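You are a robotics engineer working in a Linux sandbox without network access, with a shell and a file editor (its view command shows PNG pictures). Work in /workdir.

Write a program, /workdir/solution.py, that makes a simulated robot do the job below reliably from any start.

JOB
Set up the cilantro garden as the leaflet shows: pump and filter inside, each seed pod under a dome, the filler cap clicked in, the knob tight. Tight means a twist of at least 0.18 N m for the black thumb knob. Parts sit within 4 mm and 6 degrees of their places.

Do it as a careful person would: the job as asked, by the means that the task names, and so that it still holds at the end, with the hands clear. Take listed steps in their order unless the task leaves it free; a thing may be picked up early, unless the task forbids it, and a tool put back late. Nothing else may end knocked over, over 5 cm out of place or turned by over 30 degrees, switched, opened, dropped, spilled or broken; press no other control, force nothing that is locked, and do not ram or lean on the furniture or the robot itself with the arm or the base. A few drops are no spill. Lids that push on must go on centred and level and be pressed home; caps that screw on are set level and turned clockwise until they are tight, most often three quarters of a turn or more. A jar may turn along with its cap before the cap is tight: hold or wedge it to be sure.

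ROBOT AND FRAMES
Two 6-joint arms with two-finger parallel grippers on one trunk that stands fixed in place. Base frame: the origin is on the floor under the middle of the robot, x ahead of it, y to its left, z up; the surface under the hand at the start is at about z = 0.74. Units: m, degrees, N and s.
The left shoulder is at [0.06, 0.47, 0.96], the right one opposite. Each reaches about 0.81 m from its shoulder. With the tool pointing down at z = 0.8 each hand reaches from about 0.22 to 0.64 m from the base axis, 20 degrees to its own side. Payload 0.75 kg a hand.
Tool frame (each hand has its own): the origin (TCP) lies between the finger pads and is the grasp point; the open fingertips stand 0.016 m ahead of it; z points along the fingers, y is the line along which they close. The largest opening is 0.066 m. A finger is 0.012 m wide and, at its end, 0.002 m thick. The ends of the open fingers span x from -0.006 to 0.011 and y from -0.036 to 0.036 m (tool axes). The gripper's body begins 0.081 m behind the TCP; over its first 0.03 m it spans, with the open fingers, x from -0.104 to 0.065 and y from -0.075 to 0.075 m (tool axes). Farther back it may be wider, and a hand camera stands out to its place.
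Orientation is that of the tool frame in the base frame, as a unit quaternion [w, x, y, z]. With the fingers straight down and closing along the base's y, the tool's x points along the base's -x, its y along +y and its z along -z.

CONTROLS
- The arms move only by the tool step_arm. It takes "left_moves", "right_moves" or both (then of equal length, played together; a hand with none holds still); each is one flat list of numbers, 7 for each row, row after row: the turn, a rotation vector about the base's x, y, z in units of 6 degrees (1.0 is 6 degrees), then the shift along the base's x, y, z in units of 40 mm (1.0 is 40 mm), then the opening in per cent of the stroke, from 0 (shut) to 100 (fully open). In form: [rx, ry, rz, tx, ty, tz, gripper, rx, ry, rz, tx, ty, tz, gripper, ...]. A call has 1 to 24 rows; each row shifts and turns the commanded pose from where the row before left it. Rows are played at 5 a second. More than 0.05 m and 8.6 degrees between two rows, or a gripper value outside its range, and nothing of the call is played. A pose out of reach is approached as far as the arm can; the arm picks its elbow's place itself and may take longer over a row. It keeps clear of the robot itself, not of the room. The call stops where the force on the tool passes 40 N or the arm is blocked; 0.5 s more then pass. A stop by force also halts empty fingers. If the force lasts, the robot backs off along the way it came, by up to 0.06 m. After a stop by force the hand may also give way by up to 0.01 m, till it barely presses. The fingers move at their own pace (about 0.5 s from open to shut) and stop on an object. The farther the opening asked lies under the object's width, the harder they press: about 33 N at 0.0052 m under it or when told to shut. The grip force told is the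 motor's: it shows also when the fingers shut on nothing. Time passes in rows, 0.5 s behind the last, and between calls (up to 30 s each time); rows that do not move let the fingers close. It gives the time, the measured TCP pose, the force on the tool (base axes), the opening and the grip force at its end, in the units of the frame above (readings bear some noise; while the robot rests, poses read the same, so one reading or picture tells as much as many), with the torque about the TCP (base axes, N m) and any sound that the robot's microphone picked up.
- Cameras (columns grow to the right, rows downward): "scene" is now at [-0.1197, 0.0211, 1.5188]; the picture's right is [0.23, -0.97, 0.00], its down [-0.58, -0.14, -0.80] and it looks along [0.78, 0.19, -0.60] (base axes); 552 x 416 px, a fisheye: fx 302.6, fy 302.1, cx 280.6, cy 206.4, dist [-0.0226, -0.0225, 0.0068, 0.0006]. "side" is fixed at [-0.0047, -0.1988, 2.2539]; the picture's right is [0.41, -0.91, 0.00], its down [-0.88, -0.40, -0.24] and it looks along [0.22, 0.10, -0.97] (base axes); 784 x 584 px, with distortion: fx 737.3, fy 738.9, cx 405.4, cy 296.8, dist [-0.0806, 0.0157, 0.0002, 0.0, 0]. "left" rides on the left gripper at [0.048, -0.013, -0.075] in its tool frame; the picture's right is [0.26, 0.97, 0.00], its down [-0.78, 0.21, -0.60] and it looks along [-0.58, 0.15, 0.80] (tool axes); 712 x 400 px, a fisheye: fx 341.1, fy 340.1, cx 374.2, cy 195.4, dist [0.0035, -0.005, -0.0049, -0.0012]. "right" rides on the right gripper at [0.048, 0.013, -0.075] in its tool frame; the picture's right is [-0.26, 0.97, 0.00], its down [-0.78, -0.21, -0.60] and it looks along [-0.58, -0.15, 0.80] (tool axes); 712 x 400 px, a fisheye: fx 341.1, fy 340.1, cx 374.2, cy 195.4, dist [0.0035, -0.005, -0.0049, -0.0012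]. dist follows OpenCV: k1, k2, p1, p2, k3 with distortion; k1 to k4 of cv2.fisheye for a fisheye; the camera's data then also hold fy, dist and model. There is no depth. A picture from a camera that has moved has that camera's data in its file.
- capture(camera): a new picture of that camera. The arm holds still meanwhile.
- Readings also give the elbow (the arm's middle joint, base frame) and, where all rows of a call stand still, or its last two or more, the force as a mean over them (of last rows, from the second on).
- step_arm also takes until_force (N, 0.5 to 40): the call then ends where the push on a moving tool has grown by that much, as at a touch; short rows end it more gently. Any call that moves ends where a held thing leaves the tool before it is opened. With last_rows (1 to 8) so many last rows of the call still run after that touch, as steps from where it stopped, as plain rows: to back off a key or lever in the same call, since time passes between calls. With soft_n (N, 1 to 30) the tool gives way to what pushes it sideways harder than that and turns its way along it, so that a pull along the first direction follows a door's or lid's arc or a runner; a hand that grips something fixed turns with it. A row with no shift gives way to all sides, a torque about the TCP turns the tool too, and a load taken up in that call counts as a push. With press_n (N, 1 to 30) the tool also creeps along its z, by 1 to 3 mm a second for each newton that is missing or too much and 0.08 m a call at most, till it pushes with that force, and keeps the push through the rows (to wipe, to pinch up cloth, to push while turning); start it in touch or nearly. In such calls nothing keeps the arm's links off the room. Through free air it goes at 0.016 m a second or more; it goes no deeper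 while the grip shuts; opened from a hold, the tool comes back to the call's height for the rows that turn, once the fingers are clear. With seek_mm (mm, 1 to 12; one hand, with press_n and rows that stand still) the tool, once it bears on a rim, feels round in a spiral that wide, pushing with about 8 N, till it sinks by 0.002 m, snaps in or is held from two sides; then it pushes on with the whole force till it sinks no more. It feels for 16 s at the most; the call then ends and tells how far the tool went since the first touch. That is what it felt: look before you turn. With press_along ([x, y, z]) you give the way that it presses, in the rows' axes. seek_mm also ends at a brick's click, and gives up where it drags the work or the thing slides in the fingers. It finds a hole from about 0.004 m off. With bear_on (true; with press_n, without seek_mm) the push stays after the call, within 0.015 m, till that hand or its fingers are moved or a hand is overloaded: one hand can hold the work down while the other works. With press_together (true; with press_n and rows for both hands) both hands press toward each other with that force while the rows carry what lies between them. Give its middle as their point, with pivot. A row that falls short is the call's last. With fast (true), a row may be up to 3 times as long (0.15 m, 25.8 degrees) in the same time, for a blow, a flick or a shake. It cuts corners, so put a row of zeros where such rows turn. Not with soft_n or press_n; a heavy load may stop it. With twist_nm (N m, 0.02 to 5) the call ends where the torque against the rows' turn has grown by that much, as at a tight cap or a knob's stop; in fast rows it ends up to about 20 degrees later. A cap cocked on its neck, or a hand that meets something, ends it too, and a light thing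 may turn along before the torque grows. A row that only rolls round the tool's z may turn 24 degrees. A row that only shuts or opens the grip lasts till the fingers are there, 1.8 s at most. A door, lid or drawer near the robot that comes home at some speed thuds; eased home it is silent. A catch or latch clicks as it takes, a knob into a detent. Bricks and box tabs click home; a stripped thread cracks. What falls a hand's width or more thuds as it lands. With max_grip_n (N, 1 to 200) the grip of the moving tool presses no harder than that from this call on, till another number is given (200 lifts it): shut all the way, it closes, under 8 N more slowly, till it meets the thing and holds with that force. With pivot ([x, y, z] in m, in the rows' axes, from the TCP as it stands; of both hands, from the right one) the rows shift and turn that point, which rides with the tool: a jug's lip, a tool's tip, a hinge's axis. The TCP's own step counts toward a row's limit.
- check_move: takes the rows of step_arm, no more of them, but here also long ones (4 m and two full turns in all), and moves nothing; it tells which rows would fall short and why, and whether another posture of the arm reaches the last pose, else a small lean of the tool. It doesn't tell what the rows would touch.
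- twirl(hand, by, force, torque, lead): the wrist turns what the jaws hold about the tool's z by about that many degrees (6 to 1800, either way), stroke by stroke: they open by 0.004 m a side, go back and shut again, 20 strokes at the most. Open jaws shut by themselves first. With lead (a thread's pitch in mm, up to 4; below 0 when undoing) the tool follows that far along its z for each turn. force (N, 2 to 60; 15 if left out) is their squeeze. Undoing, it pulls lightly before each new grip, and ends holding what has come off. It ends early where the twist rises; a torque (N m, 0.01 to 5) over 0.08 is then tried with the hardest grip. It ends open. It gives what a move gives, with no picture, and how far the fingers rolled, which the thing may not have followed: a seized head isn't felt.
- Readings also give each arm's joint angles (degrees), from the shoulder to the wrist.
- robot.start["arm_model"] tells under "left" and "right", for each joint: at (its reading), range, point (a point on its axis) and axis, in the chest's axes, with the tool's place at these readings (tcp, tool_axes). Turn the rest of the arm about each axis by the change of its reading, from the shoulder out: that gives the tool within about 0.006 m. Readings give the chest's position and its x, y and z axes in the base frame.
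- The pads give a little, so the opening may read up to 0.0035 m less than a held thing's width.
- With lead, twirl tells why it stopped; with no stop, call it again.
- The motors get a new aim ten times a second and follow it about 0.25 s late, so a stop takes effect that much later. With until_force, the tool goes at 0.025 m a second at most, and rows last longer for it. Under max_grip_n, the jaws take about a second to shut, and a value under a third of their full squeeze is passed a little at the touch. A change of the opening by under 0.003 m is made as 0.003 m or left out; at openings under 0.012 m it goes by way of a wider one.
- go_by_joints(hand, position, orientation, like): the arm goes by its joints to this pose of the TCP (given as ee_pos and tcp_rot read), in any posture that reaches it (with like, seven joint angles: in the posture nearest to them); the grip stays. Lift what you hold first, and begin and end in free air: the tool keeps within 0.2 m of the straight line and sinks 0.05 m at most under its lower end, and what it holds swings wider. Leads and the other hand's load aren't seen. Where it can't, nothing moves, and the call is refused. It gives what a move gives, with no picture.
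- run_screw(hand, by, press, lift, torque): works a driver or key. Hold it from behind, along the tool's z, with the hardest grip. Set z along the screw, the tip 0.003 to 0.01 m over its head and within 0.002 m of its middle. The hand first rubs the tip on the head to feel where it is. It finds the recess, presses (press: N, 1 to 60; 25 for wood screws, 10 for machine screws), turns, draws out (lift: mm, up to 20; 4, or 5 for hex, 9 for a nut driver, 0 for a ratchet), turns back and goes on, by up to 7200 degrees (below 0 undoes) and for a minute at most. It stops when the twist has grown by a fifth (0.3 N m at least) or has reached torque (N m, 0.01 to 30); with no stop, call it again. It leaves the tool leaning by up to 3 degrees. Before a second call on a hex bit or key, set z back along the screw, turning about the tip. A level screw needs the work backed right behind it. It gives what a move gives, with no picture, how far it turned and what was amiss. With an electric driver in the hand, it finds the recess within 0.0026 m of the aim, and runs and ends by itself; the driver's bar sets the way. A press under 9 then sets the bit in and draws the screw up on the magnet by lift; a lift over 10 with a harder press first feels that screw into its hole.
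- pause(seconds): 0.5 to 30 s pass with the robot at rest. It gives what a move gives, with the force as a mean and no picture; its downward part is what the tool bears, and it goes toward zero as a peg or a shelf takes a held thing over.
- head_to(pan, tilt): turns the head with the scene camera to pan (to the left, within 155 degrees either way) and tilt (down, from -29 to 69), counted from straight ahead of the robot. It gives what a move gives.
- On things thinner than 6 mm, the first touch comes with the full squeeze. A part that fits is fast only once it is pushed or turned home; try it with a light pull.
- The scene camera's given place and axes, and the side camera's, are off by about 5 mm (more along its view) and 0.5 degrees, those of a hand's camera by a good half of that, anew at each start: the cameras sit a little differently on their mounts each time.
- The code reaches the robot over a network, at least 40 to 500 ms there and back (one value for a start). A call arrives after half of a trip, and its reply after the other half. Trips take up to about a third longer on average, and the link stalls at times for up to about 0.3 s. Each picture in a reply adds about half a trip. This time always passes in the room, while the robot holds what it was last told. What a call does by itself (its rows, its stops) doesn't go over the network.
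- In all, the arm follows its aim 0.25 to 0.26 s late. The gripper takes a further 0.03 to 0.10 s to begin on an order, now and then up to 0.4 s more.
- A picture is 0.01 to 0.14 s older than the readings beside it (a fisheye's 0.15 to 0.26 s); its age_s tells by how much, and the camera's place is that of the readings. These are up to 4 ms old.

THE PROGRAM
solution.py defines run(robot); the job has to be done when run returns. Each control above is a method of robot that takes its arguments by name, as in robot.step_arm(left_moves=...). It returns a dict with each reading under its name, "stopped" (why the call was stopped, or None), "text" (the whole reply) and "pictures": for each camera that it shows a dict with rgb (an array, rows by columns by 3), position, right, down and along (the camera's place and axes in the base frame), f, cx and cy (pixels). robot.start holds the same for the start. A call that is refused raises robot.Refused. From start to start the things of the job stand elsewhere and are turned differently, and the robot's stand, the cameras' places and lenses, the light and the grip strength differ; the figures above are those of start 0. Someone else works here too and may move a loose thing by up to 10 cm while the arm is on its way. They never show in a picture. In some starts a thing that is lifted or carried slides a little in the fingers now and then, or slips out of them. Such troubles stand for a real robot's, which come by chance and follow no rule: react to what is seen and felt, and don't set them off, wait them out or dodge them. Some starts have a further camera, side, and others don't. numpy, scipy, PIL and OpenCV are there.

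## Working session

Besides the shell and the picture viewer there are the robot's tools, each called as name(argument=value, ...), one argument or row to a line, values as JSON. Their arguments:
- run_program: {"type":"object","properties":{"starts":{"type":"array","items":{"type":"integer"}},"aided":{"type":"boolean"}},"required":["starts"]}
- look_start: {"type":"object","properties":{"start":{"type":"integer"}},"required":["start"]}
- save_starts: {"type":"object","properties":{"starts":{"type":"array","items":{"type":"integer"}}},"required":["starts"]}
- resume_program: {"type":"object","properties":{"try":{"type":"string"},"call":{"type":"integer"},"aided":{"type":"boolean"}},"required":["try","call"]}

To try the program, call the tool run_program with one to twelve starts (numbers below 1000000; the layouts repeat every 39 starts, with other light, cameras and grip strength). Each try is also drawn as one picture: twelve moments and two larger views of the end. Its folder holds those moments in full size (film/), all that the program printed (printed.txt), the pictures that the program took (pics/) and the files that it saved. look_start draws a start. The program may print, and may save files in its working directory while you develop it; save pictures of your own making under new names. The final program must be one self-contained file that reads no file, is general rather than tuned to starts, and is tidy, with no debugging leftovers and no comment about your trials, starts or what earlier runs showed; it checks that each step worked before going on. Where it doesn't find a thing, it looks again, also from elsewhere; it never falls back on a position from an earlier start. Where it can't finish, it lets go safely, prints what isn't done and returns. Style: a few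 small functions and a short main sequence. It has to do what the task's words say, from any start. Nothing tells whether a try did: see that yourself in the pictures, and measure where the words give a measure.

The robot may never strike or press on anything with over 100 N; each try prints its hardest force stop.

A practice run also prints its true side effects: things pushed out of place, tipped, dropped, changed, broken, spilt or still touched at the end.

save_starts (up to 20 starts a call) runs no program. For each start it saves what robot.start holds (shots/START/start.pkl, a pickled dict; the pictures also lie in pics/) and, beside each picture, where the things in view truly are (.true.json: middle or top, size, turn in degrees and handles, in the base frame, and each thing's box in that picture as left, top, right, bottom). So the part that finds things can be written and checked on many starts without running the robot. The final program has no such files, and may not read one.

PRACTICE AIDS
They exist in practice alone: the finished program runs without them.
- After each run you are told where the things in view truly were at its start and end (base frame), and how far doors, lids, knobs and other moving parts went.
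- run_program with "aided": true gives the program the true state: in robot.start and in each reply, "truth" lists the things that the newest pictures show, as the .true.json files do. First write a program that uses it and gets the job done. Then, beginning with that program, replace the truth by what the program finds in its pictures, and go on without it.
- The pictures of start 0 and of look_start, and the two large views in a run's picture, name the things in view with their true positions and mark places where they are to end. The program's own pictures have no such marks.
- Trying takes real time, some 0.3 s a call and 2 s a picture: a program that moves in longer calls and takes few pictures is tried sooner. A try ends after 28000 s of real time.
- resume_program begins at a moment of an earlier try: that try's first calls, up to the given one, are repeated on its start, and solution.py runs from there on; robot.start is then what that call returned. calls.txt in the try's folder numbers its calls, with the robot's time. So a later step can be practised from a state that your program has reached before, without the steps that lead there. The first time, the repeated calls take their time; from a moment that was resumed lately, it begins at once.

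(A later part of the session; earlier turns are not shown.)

```bash
cd /workdir/dev; ls src; wc -l src/*; cat src/6*
```

```text
1_geometry.py
2_parts.py
3_vision.py
4_arm.py
5_world.py
6_moves.py
7_tank.py
8_main.py
  140 src/1_geometry.py
  106 src/2_parts.py
  217 src/3_vision.py
  206 src/4_arm.py
  335 src/5_world.py
  494 src/6_moves.py
  149 src/7_tank.py
  124 src/8_main.py
 1771 total
# ---------------------------------------------------------------- planning

SLACK, RELEASE, HOVER = 0.012, 0.006, 0.05
NO_WAY = 1e3
PITCH, TWIST, WRIST_FRICTION = 0.0008, 0.18, 0.1


class Trouble(Exception):
    """A step did not work. It may name the thing that has to be looked at again."""

    def __init__(self, message, thing=None):
        super().__init__(message)
        self.thing = thing


def strain(arm, poses):
    """What it costs an arm to hold its tool at these poses: little, unless a joint is near its end."""
    q = arm.joints(poses)
    margin = np.minimum(q - LOWEST, HIGHEST - q).min(-1)
    return np.where(margin > 3, np.maximum(0, 1 - margin / 25) ** 2 * 3, NO_WAY)


def effort(world, arm, poses, gap, *but, slack=0.0):
    """What it costs to grip or let go at each of these tool poses."""
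    cost = strain(arm, poses) + strain(arm, raised(poses, 0.04)) / 3 + ((180 - lean(poses)) / 30) ** 2
    fine = (cost < NO_WAY / 3) & (lean(poses) > 112)
    points = hand_points(gap)
    clear = world.clearance(carried(poses[fine], np.vstack([points, points[::3] - [0, 0, 0.03]])), *but, slack=slack)
    cost[fine] += np.where(clear > 0.001, np.maximum(0, 1 - clear / 0.007) ** 2 * 3, NO_WAY)
    return np.where(fine, cost, NO_WAY)


def best_grasp(world, thing, goal, arms=None, at_home=False, short=0.0):
    """The cheapest way to carry a thing to a pose: its cost, the arm, the tool in the thing's frame and the width.

    A thing that is hard to get at is gripped a little short, but not for the way to its home."""
    kind, leans, best = thing.kind, np.arange(-130, 131, 5 if short else 10), (NO_WAY, None, None, None)
    for arm, (grip, width) in itertools.product(arms or world.arms, kind.grips):
        tools = backed(kind.turns[:, None] @ grip @ spin(1, 180 - leans) @ inv(PAD), short)
        if strain(arm, thing.pose @ tools).min() < NO_WAY:
            pick = effort(world, arm, thing.pose @ tools, min(OPEN, width + SLACK), slack=3 * short)
            place = effort(world, arm, goal @ tools, width + RELEASE, thing, slack=3 * short).min(0)
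            if at_home:
                place[leans != 0 if kind is KNOB else tools[0, :, 2, 0] < -0.55] = NO_WAY
                place += 6 * (kind is LAMP and grip[0, 3] != 0)
            cost = pick + place + 40 * np.abs(grip[:3, 3] - kind.shape.middle) @ [1, 1, 1 if kind is POST else 4] + 3e3 * short
            k = np.unravel_index(cost.argmin(), cost.shape)
            if cost[k] < best[0]:
                best = cost[k], arm, tools[k], width
    return best if best[1] or at_home or short else best_grasp(world, thing, goal, arms, short=0.003)


def free_spots(world, arm, thing, rest, near, taken=()):
    """Poses on the table where an arm could leave a thing at this rest, the best first."""
    free = world.wood * (FIELD[..., 0] >= 0.22)
    for points in [apply(t.pose, t.shape.points) for t in world.things if t is not thing] + list(taken):
        free *= 1 - footprint(points)
    room, shape = cv2.distanceTransform(free, cv2.DIST_L2, 5) * CELL, thing.shape
    reach = norm((FIELD - shoulder(arm.side))[..., :2], axis=2)
    worth = 5 * np.minimum(room, shape.radius + 0.045) - norm((FIELD - near)[..., :2], axis=2) - 5 * np.maximum(0, reach - 0.52)
    worth[room < min(shape.radius, 0.04) + 0.012] = -9
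    rest = pose(-apply(rest, shape.middle) * [1, 1, 0]) @ rest
    while worth.max() > -9:
        i, j = np.unravel_index(worth.argmax(), worth.shape)
        cv2.circle(worth, (int(j), int(i)), 10, -9, -1)
        for yaw in [0] if len(thing.kind.turns) == ROUND and lean(rest) < 1 else range(0, 360, 45):
            T = pose(FIELD[i, j] + [0, 0, TABLE], (0, 0, yaw)) @ rest
            if room[tuple(cells(apply(T, shape.points)).T)].min() > 0.012:
                yield T


# ---------------------------------------------------------------- moving and looking

def check_grip(arm):
    if arm.load and arm.gap < arm.width - 0.008:
        thing, arm.load = arm.load, None
        thing.pose = arm.hand() @ arm.held
        raise Trouble(f"the {thing.kind.name} slipped out of the fingers", thing)


def lifted(arm, T, level):
    """The pose T, raised as near to this level as the arm can."""
    poses = np.array([raised(T, height) for height in np.linspace(0, max(0, level - T[2, 3]), 12)])
    return poses[np.cumprod(strain(arm, poses[1:]) < NO_WAY).sum()]


def route(world, arm, start, end):
    """The joint places of a way that goes up, across as low and as directly as is clear, and down."""
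    points, ways = hand_points(max(arm.gap, arm.opening / 100 * OPEN))[::2], []
    if arm.load:
        points = np.vstack([points, apply(arm.held, arm.load.shape.points[::3])])
    wanted = 0.008 if np.abs(arm.joints(end) - arm.joints(start)).max() < 8 else 0.022
    for rise, bow in sorted(grid(np.arange(0, 0.25, 0.02), (0, 0.06, 0.12)), key=sum):
        a, b = (lifted(arm, T, min(start[2, 3], end[2, 3]) + rise) for T in (start, end))
        way = arm.curved(a, b, bow)
        q = np.linspace([arm.joints(a)] + way[:-1], way, 4)[1:].reshape(-1, 6)
        beyond = max(0, (LOWEST - q).max(), (q - HIGHEST).max())
        clear = world.clearance(carried(arm.hand(q), points), slack=wanted - 0.002).min() - 0.002 * beyond
        ways.append((clear - (rise + bow) / 50, a, way, b))
        if clear > wanted:
            break
    DBG("route", rise, bow, clear, beyond)
    _, a, way, b = ways[-1] if clear > wanted else max(ways, key=lambda w: w[0])
    up, down_ = (arm.straight(U, V, 0.035) if abs((U - V)[2, 3]) > 0.002 else [] for U, V in ((start, a), (b, end)))
    return up + way + down_


def travel(world, arm, T):
    """Takes the tool and its load to a pose, clear of everything between."""
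    for other in world.arms:
        if other is not arm and not other.parked:
            park(world, other)
    arm.parked = False
    for _ in range(2):
        stopped = arm.play(route(world, arm, arm.hand(), T))
        check_grip(arm)
        if stopped:
            raise Trouble(f"the {arm.side} arm was stopped on its way: {stopped}")
        if norm((arm.hand() - T)[:3, 3]) < 0.035:
            return


def park(world, arm):
    arm.parked, arm.opening = True, arm.opening if arm.load else 100
    travel(world, arm, down((0.25, 0.42 * SIGN[arm.side], 1.1)))
    arm.parked = True


def look(world, arm):
    """Takes a picture with the hand, and learns from all known things in it."""
    view = world.picture(arm)
    world.sight(view)
    world.adjust()
    view.pose = view.shot.camera()
    return view


def locate(world, view, thing, loose=False):
    """Where this view shows a thing that should stand at its known place, or None. If loose, it may also lean."""
    doubt = [0.004, 0.004, 0.003, 3, 3, 4] if loose else [0.003, 0.003, 0.001, 0.4, 0.4, 2]
    turn = 0.2 / thing.shape.radius * (len(thing.kind.turns) < ROUND or lean(thing.pose) > 20)
    spans = [None, [0.008, 0.008, 0, 0, 0, turn]] + [[0.005, 0.005, 0, 4, 4, 0]] * (loose and thing.kind is LAMP)
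    fits = [view.fit(thing.shape, thing.pose, doubt, span, world.hidden(thing), pose(thing.middle())) for span in spans]
    T, share, _ = max(fits, key=lambda fit: fit[1] + 0.03 * (fit is fits[0]))
    DBG("locate", view, thing, T, share)
    return T if share > (0.25 if thing.kind is DOME else 0.52 if loose else 0.4) else None


def sight(world, view, thing):
    seen = locate(world, view, thing)
    if seen is None:
        raise Trouble(f"the {thing.kind.name} is not where it was", thing)
    return seen


def check_hold(world, arm, view):
    """Measures how the load lies in the fingers, where it may have slid or turned. Tells whether it was made out."""
    view.free, free = view.bare, view.free
    kind, pads, known, hidden = arm.load.kind, arm.hand() @ PAD, arm.hand() @ arm.held, world.hidden()
    fits = [(view.fit(kind.shape, raised(known, -slid), [0.0015, 0.0007, 0.002, 1, 2, 1], None, hidden, pads), 5 * slid)
            for slid in (0, 0.004, 0.008)]
    for angle in (0, 18, -18, 36, -36) if len(kind.turns) < ROUND and max(fit[0][1] for fit in fits) < 0.62 else (0,):
        fits.append((view.fit(kind.shape, pads @ spin(1, angle) @ inv(pads) @ known, [0.003, 0.0007, 0.003, 2, 5, 2],
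                              [0.007, 0, 0.007, 0, 10, 0], hidden, pads), 0.1 + abs(angle) / 400))
    (T, share, _), _ = max(fits, key=lambda fit: fit[0][1] - fit[1] + view.match(kind, fit[0][0], view.free) / 2)
    DBG("hold", view, arm.load, T, share, known)
    view.free = free
    if share > 0.3:
        arm.held = inv(arm.hand()) @ T
    return share > 0.3 or kind is DOME


# ---------------------------------------------------------------- handling

def grasp(world, thing, arm, tool, width):
    """Looks at a thing from near and shuts the fingers on it. Gives the pose at which it was seen."""
    arm.opening = 100
    travel(world, arm, backed(thing.pose @ tool, HOVER))
    seen = sight(world, look(world, arm), thing)
    arm.opening = min(100, 100 * (width + SLACK) / OPEN)
    arm.line(backed(seen @ tool, 0.03))
    arm.settle(backed(seen @ tool, 0.03), 0.002, 1)
    arm.line(backed(seen @ tool, 0.002), pace=0.012)
    arm.settle(seen @ tool, 0.0013)
    arm.spread(0, max_grip_n=thing.kind.squeeze)
    DBG("grip", arm, thing, seen @ tool)
    if not width - 0.005 < arm.gap < width + 0.003:
        arm.spread(width + SLACK)
        arm.line(backed(arm.hand(), HOVER))
        raise Trouble(f"the fingers missed the {thing.kind.name}", thing)
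    return seen


def pick(world, thing, arm, tool, width):
    seen = grasp(world, thing, arm, tool, width)
    held = inv(arm.hand()) @ seen
    held[1, 3] = inv(tool)[1, 3]
    arm.load, arm.held, arm.grasp, arm.width = world.take(thing), held, tool, width
    arm.line(raised(arm.hand(), 0.03), pace=0.015)
    check_grip(arm)


def best_turn(world, arm, goal, heights):
    """Of the poses at which the load looks the same as at goal, the one that the arm reaches best."""
    goals = goal @ arm.load.kind.turns
    tools = goals @ inv(arm.held)
    cost = effort(world, arm, raised(tools, heights[0]), arm.width + RELEASE) + strain(arm, raised(tools, heights[1]))
    return arm.load.kind.turns[np.argmin(cost + np.abs(arm.joints(tools) - arm.q)[:, 5] / 300)]


def release(arm, width):
    arm.spread(width + RELEASE)
    start = arm.hand(arm.meant)
    arm.line(backed(start, 0.02), backed(start, HOVER), pace=0.015)
    arm.spread(OPEN)


def let_go(world, arm):
    thing, arm.load = arm.load, None
    thing.pose = arm.hand() @ arm.held
    world.things.append(thing)
    release(arm, arm.width)
    return thing


def set_down(world, arm, goal):
    goal = goal @ best_turn(world, arm, goal, (0, 0.03))
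    travel(world, arm, raised(goal, 0.02) @ inv(arm.held))
    check_hold(world, arm, look(world, arm))
    arm.line(raised(goal, 0.008) @ inv(arm.held))
    arm.settle(raised(goal, 0.008) @ inv(arm.held), 0.002)
    arm.line(raised(goal, -0.001) @ inv(arm.held), pace=0.004)
    arm.settle(raised(goal, -0.001) @ inv(arm.held), 0.002, 1)
    thing = let_go(world, arm)
    thing.pose = flatten(thing.pose, goal)
    look(world, arm)


def put_aside(world, thing, near, taken=(), then=None):
    """Moves a thing to a free spot; with then, if it can, to one from which it can be carried on to that pose."""
    start, plans = thing.pose, []
    arms = [arm for arm in world.arms if best_grasp(world, thing, start, [arm])[0] < NO_WAY]
    for rest in thing.kind.rests[:2]:
        for arm in arms:
            for spot in itertools.islice(free_spots(world, arm, thing, rest, near, taken), 60):
                cost, *how = best_grasp(world, thing, spot, [arm])
                if cost < NO_WAY:
                    thing.pose = spot
                    onward = 0 if then is None else best_grasp(world, thing, then, at_home=True)[0]
                    thing.pose = start
                    plans.append((cost + onward + 5 * norm((spot[:3, 3] - near)[:2]), how, spot))
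                if sum(plan[0] < NO_WAY and plan[1][0] is arm for plan in plans) > 5:
                    break
        if plans:
            _, how, spot = min(plans, key=lambda plan: plan[0])
            DBG("aside", thing.kind.name, start, spot, how[0].side)
            pick(world, thing, *how)
            return set_down(world, how[0], spot)
    raise Trouble(f"there is no way to move the {thing.kind.name}", thing)


def unload(world, arm):
    """Puts the load down where there is room, near to where it came from."""
    kind = arm.load.kind
    spots = [[SHELF @ spin(2, yaw) for yaw in (90, -90)]] * (kind is DECK) + [
        itertools.islice(free_spots(world, arm, arm.load, rest, arm.load.middle()), 300) for rest in kind.rests]
    for spot in itertools.chain(*spots):
        if effort(world, arm, raised(spot, 0.008) @ kind.turns @ inv(arm.held), arm.width + RELEASE).min() < NO_WAY:
            return set_down(world, arm, spot)
    raise Trouble(f"there is no place to put the {kind.name} down")


def enter(world, arm, goal, steps):
    """Takes the load through the steps of an entry, and tells whether it got in."""
    kind = arm.load.kind
    turns = kind.turns if len(kind.turns) == ROUND or kind is DECK else MIRRORS
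    dipped = goal @ turns @ steps[1][0] @ inv(turns)
    crowded = np.maximum(0, 0.003 - world.clearance(carried(dipped, arm.load.shape.points)[:, :, None])).mean(1)
    turn = turns[np.argmin(effort(world, arm, dipped @ inv(arm.held), arm.width) + 2e4 * crowded)]
    way = [(goal @ turn @ T @ inv(arm.held @ turn), (goal @ turn)[:3, :3] @ force) for T, force in steps]
    first, last = way[0][0], way[-1][0]
    if arm.push is None:
        arm.line(pose((first @ arm.held)[:3, 2] * max(0, (arm.hand() - first)[2, 3] - 0.004)) @ first, first, pace=0.012)
        arm.settle(first, 0.001)
        DBG("over", arm, goal, first)
    arm.work(*way[arm.push is None:])
    DBG("in", arm, goal, last)
    return (((last - arm.hand()) @ arm.held)[:3, 3] - [0, 0, max(0, arm.force[2] - 4) / 3000]) @ unit(way[-1][1]) < 0.0035


def lower(world, arm, goal):
    """Takes the load down into its seat at goal, and tells whether it got there."""
    kind = arm.load.kind

    def tool(height):
        return raised(goal, height) @ inv(arm.held)

    def above(height):
        return (inv(goal) @ arm.hand() @ arm.held)[2, 3] - height
    if not kind.entries:
        arm.line(tool(kind.depth + 0.004))
        arm.settle(tool(kind.depth + 0.004), 0.0013)
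        DBG("over", arm, goal, tool(kind.depth + 0.004))
    if not all(enter(world, arm, goal, steps) for steps in kind.entries):
        return False
    while above(kind.drop) > 0.025:
        height = above(0.02)
        if arm.work((tool(height), (0, 0, 0)), pace=0.007) or above(height) > 0.01:
            return False
    arm.work((tool(kind.drop), (0, 0, 0)), *[(tool(kind.drop), (0, 0, -kind.push))] * 2, pace=0.007)
    DBG("in", arm, goal, tool(kind.drop))
    return -0.006 < above(kind.drop) < kind.leeway and norm(((arm.hand() - tool(0)) @ arm.held)[:2, 3]) < 0.005


def around(point, reach):
    """Hides all that lies farther than reach from a point."""
    return lambda points, _: norm(points - point, axis=1) > reach


def peek(world, arm, view, start):
    """Takes the load from the pose start to where it hides least of the post's top. Gives the view from there."""
    points = np.vstack([hand_points(arm.gap), apply(arm.held, arm.load.shape.points)])
    marks = apply(world.of(POST)[0].pose, POST.shape.points[POST.shape.points[:, 2] > 0.144])
    shifts = grid((-0.08, -0.035, 0, 0.035, 0.08), (-0.09, -0.065, -0.04, 0, 0.04, 0.065, 0.09), (0, -0.03))
    tools = np.array([start @ pose(shift) @ inv(arm.held) for shift in shifts])
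    cost = 3 * norm(shifts, axis=1) + strain(arm, tools) / 10 + NO_WAY * (world.clearance(carried(tools, points)) < 0.009)
    for k, T in enumerate(tools):
        view.pose = T @ arm.mount
        cost[k] += 2 * norm(marks.mean(0) - view.pose[:3, 3]) - 1.5 * np.mean(view.sample(view.free, view.project(marks)))
    DBG("peek", shifts[cost.argmin()], "%.2f" % cost.min())
    travel(world, arm, tools[cost.argmin()])
    return look(world, arm)


def sight_stud(world, view):
    """How far the top of the post is off its known place in this view."""
    post = world.of(POST)[0]
    top = post.pose @ pose((0, 0, 0.166))
    parts = Group([post] + [lamp for lamp in world.of(LAMP) if lamp.home is not None], POST, LAMP)
    T, share, _ = view.fit(parts, post.pose, [0.004, 0.004, 0.0015, 2, 2, 2], [0.009, 0.009, 0, 0, 0, 0],
                           around(top[:3, 3], 0.038), top)
    DBG("locate", view, post, T, share)
    if share < 0.4:
        raise Trouble("the top of the post is not where it was", post)
    return (T @ inv(post.pose) @ top - top)[:3, 3]


def sight_home(world, arm, base, home):
    """Measures how the load lies in the fingers and where its home is. Gives that pose."""
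    kind, view = arm.load.kind, look(world, arm)
    if not check_hold(world, arm, view) or norm(untwist(arm.grasp @ arm.held)[3:]) > 16:
        raise Trouble(f"the {kind.name} lies askew in the fingers", arm.load)
    if kind not in (LAMP, KNOB):
        return (base.pose if kind is DECK else sight(world, view, base)) @ home
    view = peek(world, arm, view, raised(base.pose @ home, kind.hover))
    check_hold(world, arm, view)
    goal = pose(sight_stud(world, view)) @ base.pose @ home
    travel(world, arm, raised(goal, kind.hover) @ inv(arm.held))
    return goal


def insert(world, arm, base, home):
    """Brings the load over its home on the base, and into it. Each further try aims a little to another side."""
    kind = arm.load.kind
    home = home @ best_turn(world, arm, base.pose @ home, (kind.drop, kind.hover))
    travel(world, arm, raised(base.pose @ home, kind.hover) @ inv(arm.held))
    for x, y in ((0, 0), (0, 0), (0, 1), (0, -1), (1, 0), (-1, 0)):
        goal = sight_home(world, arm, base, home) @ pose(np.array([x, y, 0]) * (0.0025 if kind is DOME else 0.0013))
        if kind is KNOB:
            arm.anchor()
        if lower(world, arm, goal):
            if not kind.drop:
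                arm.work((arm.hand(), (0, 0, -1)))
            return
        arm.line(raised(goal, kind.hover) @ inv(arm.held), pace=0.012)
        check_grip(arm)
    raise Trouble(f"the {kind.name} did not go in")


def regrip(arm, height):
    """Opens the fingers, rolls the wrist back and takes the knob again, with the tool at this height."""
    arm.shift((0, 0, 0.003))
    arm.spread(0.062)
    arm.roll(-145 - arm.q[5], 20)
    for _ in range(5):
        miss = height - arm.hand()[2, 3]
        if abs(miss) > 0.0013:
            arm.shift((0, 0, miss), 3)
    arm.spread(0)
    arm.shift((0, 0, -0.003))


def run_down(arm, height, way):
    """Turns the knob stroke by stroke till it resists or is lost. The tool sinks from this height by way at most."""
    turned, arm.push = 0, None
    for _ in range(14):
        before = arm.q[5]
        stopped = arm.roll(150 - before, 7, twist_nm=0.15)
        turned += arm.q[5] - before
        DBG("turn", "%.0f" % turned, arm.hand(), "gap %.1f tz %.2f" % (arm.gap * 1e3, arm.torque()), arm.force)
        if stopped or arm.gap < 0.022:
            return
        regrip(arm, height - min(way, PITCH * turned / 360))
    arm.shift((0, 0, 0.003))


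def tighten(world):
    """Takes the knob anew, squarely, and turns it on in small steps till the wrist feels more than the twist asked."""
    knob = world.of(KNOB)[0]
    _, arm, tool, width = best_grasp(world, knob, knob.pose, at_home=True)
    if arm is None:
        raise Trouble("the knob is out of reach")
    tool = spin(2, arm.joints(knob.pose @ tool)[5] + 60) @ tool @ pose((-0.0025, 0, 0))
    travel(world, arm, backed(knob.pose @ tool, HOVER))
    arm.anchor()
    seen, most = grasp(world, knob, arm, tool, width), 0
    arm.shift((0, 0, -0.004))
    for _ in range(12):
        if most < TWIST + WRIST_FRICTION + 0.07:
            arm.roll(2.9, 3)
            most = max(most, arm.torque())
            DBG("fine", "%.0f" % arm.q[5], arm.hand(), "gap %.1f tz %.2f" % (arm.gap * 1e3, arm.torque()), arm.force)
    world.tight = most > TWIST + WRIST_FRICTION + 0.025
    if most < WRIST_FRICTION + 0.08:
        run_down(arm, (seen @ tool)[2, 3], 0.001)
    else:
        arm.roll(-1.5, 3)
    arm.shift((0, 0, 0.004))
    release(arm, width)
    if not world.tight:
        raise Trouble("the knob is not tight yet")


def press(arm, thing, force):
    """Presses on the top of a thing with the shut fingers."""
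    top = apply(thing.pose, (0, 0, thing.shape.high[2]))
    T = pose(top - (arm.hand() @ TIP)[:3, 3]) @ arm.hand()
    arm.spread(0)
    arm.line(raised(T, 0.008))
    arm.settle(raised(T, 0.008), 0.0015)
    arm.work((T, (0, 0, -2)), *[(T, (0, 0, -force))] * 2, (T, (0, 0, -1)))
    DBG("press", arm.clicked, diff(arm.hand(), T))
    arm.line(backed(T, 0.045))
    arm.spread(OPEN)


def check_seat(world, arm, thing, base):
    """Looks whether a thing sits at its home. If it is seen to lie otherwise, it counts as loose again."""
    askew = None
    for k in range(3):
        view = look(world, arm)
        seen, under = locate(world, view, thing, loose=True), locate(world, view, base, loose=base.kind in (POST, LAMP))
        if seen is not None:
            miss, askew = inv((base.pose if under is None else under) @ thing.home) @ seen, seen
            DBG("seat", thing.kind.name, mm(miss), "%.1f" % (1e3 * norm(apply(miss, thing.shape.middle) - thing.shape.middle)))
            if norm(apply(miss, thing.shape.middle) - thing.shape.middle) < 0.005 and lean(miss) < 8:
                return
        arm.line(lifted(arm, arm.hand(), arm.hand()[2, 3] + 0.015) @ pose((0.015, 0.02 * (-1) ** k * (k + 1), 0)))
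    if askew is None:
        raise Trouble(f"the {thing.kind.name} is not seen in its place", thing)
    thing.pose, thing.home = askew, None
    raise Trouble(f"the {thing.kind.name} does not sit right")


def choose(world, kind, goal):
    """The loose thing of a kind that is to go to goal, and its grasp. One that lies near there already goes first."""
    for _ in range(3):
        loose = [thing for thing in world.of(kind) if thing.home is None]
        near = [thing for thing in loose if norm((thing.pose - goal)[:2, 3]) < 0.04]
        plans = [(best_grasp(world, thing, goal, at_home=True), thing) for thing in near or loose]
        if not plans:
            raise Trouble(f"a {kind.name} is missing")
        plan, thing = min(plans, key=lambda p: p[0][0])
        DBG("plan", thing, plan)
        if plan[0] < NO_WAY:
            return thing, *plan[1:]
        put_aside(world, thing, goal[:3, 3], then=goal)
    raise Trouble(f"the {kind.name} can't be brought to its place", thing)


def install(world, kind, home):
    base = world.of(kind.on)[0]
    thing, arm, tool, width = choose(world, kind, base.pose @ raised(home, kind.drop))
    pick(world, thing, arm, tool, width)
    arm.clicked = False
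    insert(world, arm, base, home)
    if kind is KNOB:
        run_down(arm, (arm.hand() @ arm.held)[2, 3] + 0.0205, 0.0045)
    let_go(world, arm)
    thing.pose, thing.home = base.pose @ home, home
    if kind is CAP and not arm.clicked:
        press(arm, thing, 30)
    if kind is not KNOB:
        check_seat(world, arm, thing, base)
```

```bash
cd /workdir/dev; cat src/2*; cat src/8*
```

```text
# ---------------------------------------------------------------- the parts

class Kind:
    """A kind of part; all figures are in mm, in its own frame.

    It looks the same at folds turns about its z, and can lie at the turns rests (usually at the first). It belongs
    at homes on the part of the kind on, sinks by depth into its seat, is pushed with push (N) and is let go drop
    above home, or by leeway higher. A grip is a point, the heading of the fingers there (0: they close along y) and the width."""

    def __init__(self, name, colours, folds, shape, on=None, homes=((0, 0, 0),), grips=(), depth=0, push=1.5, drop=0,
                 leeway=2.5, hover=0, entries=(), squeeze=200, rests=((0, 0, 0),)):
        self.name, self.colours, self.shape, self.on = name, colours.split(), shape, on
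        self.turns = spin(2, np.arange(folds) * 360 / folds)
        self.rests = [raised(T, -apply(T, shape.points)[:, 2].min()) for T in (pose(turn=turn) for turn in rests)]
        self.homes = [pose(np.array(home) / 1000) for home in homes]
        self.depth, self.drop, self.leeway, self.hover = np.array([depth, drop, leeway, hover or depth + 14]) / 1000
        self.push, self.squeeze, self.entries = push, squeeze, entries
        self.grips = [(pose(np.array(at) / 1000, (0, 0, yaw + flip)), width / 1000)
                      for *at, yaw, width in grips for flip in (0, 180)[:1 + folds % 2]]


def tipping(angle):
    """The rests of a round part: upright, on its flank at this angle, and upside down."""
    return (0, 0, 0), (angle, 0, 0), (180, 0, 0)


def moves(pivot, tilts, *steps):
    """Poses and the force at each. A step is a shift, a share of the tilts that lower +x and +y about pivot, and a force."""
    pivot, turn = pose((*np.array(pivot) / 1000, 0)), np.array([-tilts[1], tilts[0], 0])
    return [(pose(np.array(shift) / 1000) @ pivot @ pose(turn=turn * share) @ inv(pivot), np.array(force))
            for shift, share, force in steps]


def entry(height, corner, tilts, aside=2.2, firm=1.2):
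    """The way into a close fit that begins at this height above home.

    The part dips one corner in, clear of the walls by aside (below 0 for a hole that goes over a peg), slides
    that corner against the walls with the force firm, and comes upright along them."""
    way = np.sign(corner) * np.sign(aside)
    return moves(corner, tilts, *(((*(-way * abs(aside) * clear), max(0, height - sunk)), tilt, (*(way * across), -downward))
                                  for sunk, clear, tilt, across, downward in (
        (-3, 1, 1, 0, 0), (3, 1, 1, 0, 0), (3.5, -0.3, 1, firm, 0.5), (5, 0, 0, 0.7 * firm, 1.5), (6, 0, 0, 0, 2))))


def sideways(steps, edge, height):
    """An entry along y instead of downward, with the part's edge at this y ahead and at this height."""
    frame = pose((0, edge / 1000, 0), (90, 0, 0))
    return [(raised(frame @ T @ inv(frame), height / 1000), frame[:3, :3] @ force) for T, force in steps]


# Tilted so, with the top of its hole against the stud, the lamp has the bottom of its hole in line with the tenon.
OVER_TENON = moves((0, 0), (14, 11), ((3, 0, 22), 1, (0.7, 1.2, 0)), ((3.2, 0, 14.5), 1, (0.7, 1.5, 0)), ((0, 0, 14), 1, (-2, 1.3, 0)),
                   ((0, 0, 11), 0.5, (-2, 0, -1)), ((0, 0, 10), 0, (-1.3, 0, -1.5)), ((0, 0, 9), 0, (0, 0, -2)))
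OVER_STUD = moves((0, 0), (0, 0), ((0, 0, 35), 0, (0, 0, 0)), ((0, 0, 23), 0, (0, 0, -0.5)))
ROUND = 24
MIRRORS = np.array([np.diag([x, y, 1.0, 1.0]) for x in (1, -1) for y in (1, -1)])
FACES = (0, 0, 0), (90, 0, 0), (0, 90, 0)
HOLES = (116, -116, 60, -60)
TANK = Kind("tank", "white clear", 1, Shape(
    box(0, 0, 0, 68, 304, 119.6), box(0, 0, 66, 68, 293.4, 109, False), box(0, 0, 13, 66, 281.4, 109, False),
    box(0, 43, 13, 80, 38, 23), box(0, 44.1, 42, 80, 27, 14.7, False), box(0, -15, 13, 24, 76, 42),
    box(-12, -15, 13, 24, 45, 35, False), box(24, -15, 13, 24, 21, 35, False), step=4))
PUMP = Kind("pump", "dark", 2, Shape(box(0, 0, 0, 33, 44, 34), cone(0, 0, 33, 43.5, 9)),
            TANK, [(-12, -15, 13)], [(0, 0, z, *how) for z in (22, 27) for how in ((0, 34), (90, 44))], depth=11, push=6,
            entries=[entry(11, (22, 17), (5.5, 7))], rests=FACES)
FILTER = Kind("filter", "blue", 2, Shape(box(0, 0, 0, 37.3, 20, 34)),
              TANK, [(24, -15, 13)], [(0, 0, z, *how) for z in (24, 30) for how in ((0, 34), (90, 20))], depth=11, push=6,
              hover=44, entries=[entry(11, (10, 17), (9, 6))], squeeze=15, rests=FACES)
DECK = Kind("deck", "green", 1, Shape(
    box(0, 0, 0, 7.7, 291, 107), box(0, -7.5, 7.7, 29.3, 13, 48), box(0, 50, 0, 7.7, 40, 40, False),
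    *(cone(x, 8, 0, 7.7, 34.6, solid=False) for x in HOLES),
    cone(-88, -35, 0, 7.7, 16.8, solid=False), cone(88, -35, 0, 7.7, 21.6, solid=False), step=3),
    TANK, [(0, 0, 66)], [(0, -1, z, 90, 14) for z in (17.5, 20)], depth=14, push=6,
    entries=[sideways(entry(22, (20, 0), (12, 0), -2.5), 53.5, 7), entry(2, (145.5, 53.5), (1, 2.5), 2)])
BASKET = Kind("basket", "dark", ROUND, Shape(
    cone(0, 0, 0, 34, 25, 33.4), cone(0, 0, 34, 43.8, 41), cone(0, 0, 4, 43.8, 20, 27.8, False)),
    DECK, [(x, 8, -26.3) for x in HOLES], [(0, 0, 36, 0, 41)], depth=34, drop=8, leeway=4, squeeze=20, rests=tipping(77))
POD = Kind("pod", "brown", ROUND, Shape(cone(0, 0, 0, 46.3, 20.6, 26.2)),
           DECK, [(x, 8, -22.7) for x in HOLES], [(0, 0, 36, 0, 25.5)], depth=40, drop=13, leeway=4, squeeze=15,
           rests=tipping(86.5))
DOME = Kind("dome", "clear", ROUND, Shape(
    cone(0, 0, 0, 27, 48), cone(0, 0, 27, 31, 48, 43.5), cone(0, 0, 31, 35, 43.5, 32), cone(0, 0, 35, 37.7, 32, 15),
    smooth=True), DECK, [(x, 8, 7.7) for x in HOLES], [(0, 0, 16, 0, 47.5)], depth=16, drop=1, leeway=5, squeeze=15,
    entries=[entry(10, (22, 0), (14, 0), -4, 3)], rests=tipping(90))
GAUGE = Kind("gauge", "red", ROUND, Shape(cone(0, 0, 0, 41, 16), cone(0, 0, 41, 55, 24)),
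             DECK, [(-88, -35, -33.3)], [(0, 0, 46, 0, 24)], depth=41, drop=5, leeway=4, entries=[entry(41, (8, 0), (16, 0), 3, 2.2)],
             rests=tipping(84.5))
CAP = Kind("cap", "blue", ROUND, Shape(cone(0, 0, 0, 8, 20), cone(0, 0, 8, 19, 28.2)),
           DECK, [(88, -35, 0.5)], [(0, 0, 15, 0, 28)], depth=7.5, push=22, entries=[entry(7.2, (10, 0), (10, 0), 2.5, 2.2)],
           rests=tipping(90))
POST = Kind("post", "white clear", 2, Shape(
    box(0, 0, 0, 150, 26.2, 14), box(0, 0, 150, 163.5, 18.2, 10), cone(0, 0, 163.5, 179, 5.5), step=3),
    TANK, [(0, 44.1, 42)], [(0, y, z, 90, 26) for y in (-1.5, 1.5) for z in (90, 110)] + [(0, 0, 100, 0, 14)],
    depth=38, push=6, entries=[entry(38, (13.1, 7), (7, 10))], rests=FACES[1:])
LAMP = Kind("lamp", "white", 1, Shape(
    box(0, -41.5, 0, 11, 250, 51), box(0, -0.85, 0, 14.5, 44, 30.3), box(0, 0, 0, 14.5, 19.1, 11.2, False), step=2.5),
    POST, [(0, 0, 150)], [(0, -5, 8.5, 90, 44), (-40, -41.5, 8, 0, 51), (40, -41.5, 8, 0, 51)], depth=29, push=6,
    entries=[OVER_STUD, OVER_TENON])
KNOB = Kind("knob", "dark", ROUND, Shape(cone(0, 0, 0, 5, 21), cone(0, 0, 5, 15.5, 30)),
            LAMP, [(0, 0, 14.5)], [(-2.5, 0, 8.5, 0, 30)], depth=15, push=3, leeway=9, rests=tipping(90))
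BLOCK = Kind("block", "tan", 4, Shape(box(0, 0, 0, 24, 44, 44), cone(0, 0, 3, 24, 18, solid=False)))
PLATE = Kind("plate", "", 1, Shape(box(0, 0, 0, 53, 360, 1200), step=50))
KINDS = [(DECK,), (TANK,), (LAMP,), (POST,), (GAUGE,), (FILTER, CAP), (PUMP, BASKET, KNOB), (POD,), (DOME,), (BLOCK,)]
STEPS = [PUMP, FILTER, DECK, BASKET, POD, DOME, GAUGE, CAP, POST, LAMP, KNOB]


# ---------------------------------------------------------------- the job

OUTLOOKS = [(0.27, 0.38, 0.97, 0, -20), (0.42, 0.38, 0.97, 0, -5), (0.42, 0.2, 0.97, 0, 0), (0.27, 0.2, 0.97, 10, -20),
            (0.33, 0.05, 0.95, 55, 0), (0.4, 0.1, 0.93, -10, 25), (0.4, 0.1, 0.96, -55, 0)]
PLACES = [(0.4, 0.1, TABLE), (0.35, -0.35, TABLE), (0.35, 0.4, TABLE), (0.58, -0.2, TABLE), (0.58, 0.3, TABLE)]


def survey(world):
    for arm in world.arms:
        arm.play(arm.curved(arm.hand(), down((0.25, 0.42 * SIGN[arm.side], 1.1))))
    world.robot.head_to(pan=0, tilt=55)
    views = [world.picture()]
    for arm in world.arms:
        sign = SIGN[arm.side]
        for x, y, z, yaw, pitch in OUTLOOKS:
            T = down((x, sign * y, z), sign * (np.degrees(np.arctan2(y - 0.47, x - 0.06)) + yaw), pitch)
            arm.play(arm.curved(arm.hand(), T))
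            views.append(world.picture(arm))
        arm.play(arm.curved(arm.hand(), down((0.25, 0.42 * sign, 1.1))))
    world.survey(views)


def look_around(world, place):
    """Up to three views of one hand on a place, from different sides."""
    ways = grid(range(0, 360, 20), (-20, 0, 20, 35), (0.04, 0.11), (0.16, 0.23))
    tools = np.array([down(place, yaw, pitch) @ pose((back, 0, -height)) for yaw, pitch, back, height in ways])
    cost = (ways[:, 1] / 25) ** 2 + 10 * ways[:, 2:].sum(1) + NO_WAY * (world.clearance(carried(tools, hand_points(OPEN))) < 0.025)
    arm = min(world.arms, key=lambda a: np.sort(cost + strain(a, tools))[:40].sum())
    cost, views = cost + strain(arm, tools), []
    while len(views) < 3 and cost.min() < NO_WAY:
        arm.opening = 100
        travel(world, arm, tools[cost.argmin()])
        views.append(world.picture(arm))
        cost += NO_WAY * (np.cos(np.radians(ways[:, 0] - ways[cost.argmin(), 0])) > 0.6)
    return views


def search(world, views):
    """Looks for all that is missing in these views, and then from place after place. A find is looked at from near."""
    for place in [None] + PLACES:
        wanted = [kind for kind in [TANK] + STEPS if world.lacks(kind)]
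        if wanted and place:
            views += look_around(world, np.array(place))
        for kind in wanted:
            while world.lacks(kind) and world.find_stray(views, kind, 0.1 if place is PLACES[-1] else 0.17):
                near = look_around(world, world.things[-1].middle())
                world.things.pop()
                views += near
                if not world.find_stray(near or views, kind, 0.1 if place is PLACES[-1] else 0.17):
                    break
    for view in views:
        world.sight(view)
    world.adjust()
    DBG("map", world)


def recover(world, thing):
    """Frees the hands and maps anew what may have moved, above all this thing."""
    views = [track_garden(world)]
    for arm in world.arms:
        if arm.load:
            unload(world, arm)
    if thing and thing.kind is not TANK:
        views += look_around(world, thing.middle())
    if thing in world.things and thing.kind is not TANK:
        seen = [T for T in (locate(world, view, thing, True) for view in views[1:]) if T is not None]
        if thing.home is None and len(seen) > 1 and thing.kind is not DOME:
            world.forget(thing)
            thing.pose = seen[0]
        elif thing.home is None or not seen and (thing.kind is not DOME or world.find_stray(views, DOME, 0.3)):
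            for other in [other for other in world.garden() if other.kind.on is thing.kind] + [thing]:
                world.take(other)
    search(world, views)


def jobs(world):
    """The kinds and homes that are still to be done, in the leaflet's order."""
    return [(kind, home) for kind in STEPS for home in kind.homes if not any(thing.home is home for thing in world.things)]


def assemble(world):
    troubles = []
    for _ in range(60):
        try:
            if troubles:
                recover(world, troubles[-1].thing)
            DBG("step", world, jobs(world)[0][0].name if jobs(world) else "tighten")
            if not jobs(world):
                return tighten(world)
            if world.of(DECK) and world.of(DECK)[0].home is None:
                bring_tank(world)
            install(world, *jobs(world)[0])
            troubles = []
        except Trouble as trouble:
            print("Trouble:", trouble)
            troubles.append(trouble)
            if len(troubles) > 6:
                raise


def withdraw(world):
    """Lays down what the hands hold and takes them clear."""
    for arm in world.arms:
        try:
            if arm.load:
                unload(world, arm)
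            if not arm.parked:
                park(world, arm)
        except (Trouble, world.robot.Refused) as trouble:
            print(f"The {arm.side} hand is not clear:", trouble)


def main(robot):
    world = World(robot)
    try:
        survey(world)
        DBG("step", world, "surveyed")
        search(world, [])
        assemble(world)
    except (Trouble, robot.Refused) as trouble:
        print("Stopped:", trouble)
    withdraw(world)
    left = [kind.name for kind, _ in jobs(world)] + ["tightening the knob"] * (not world.tight)
    print("Not done: " + ", ".join(left) if left else "The garden is set up.")
```

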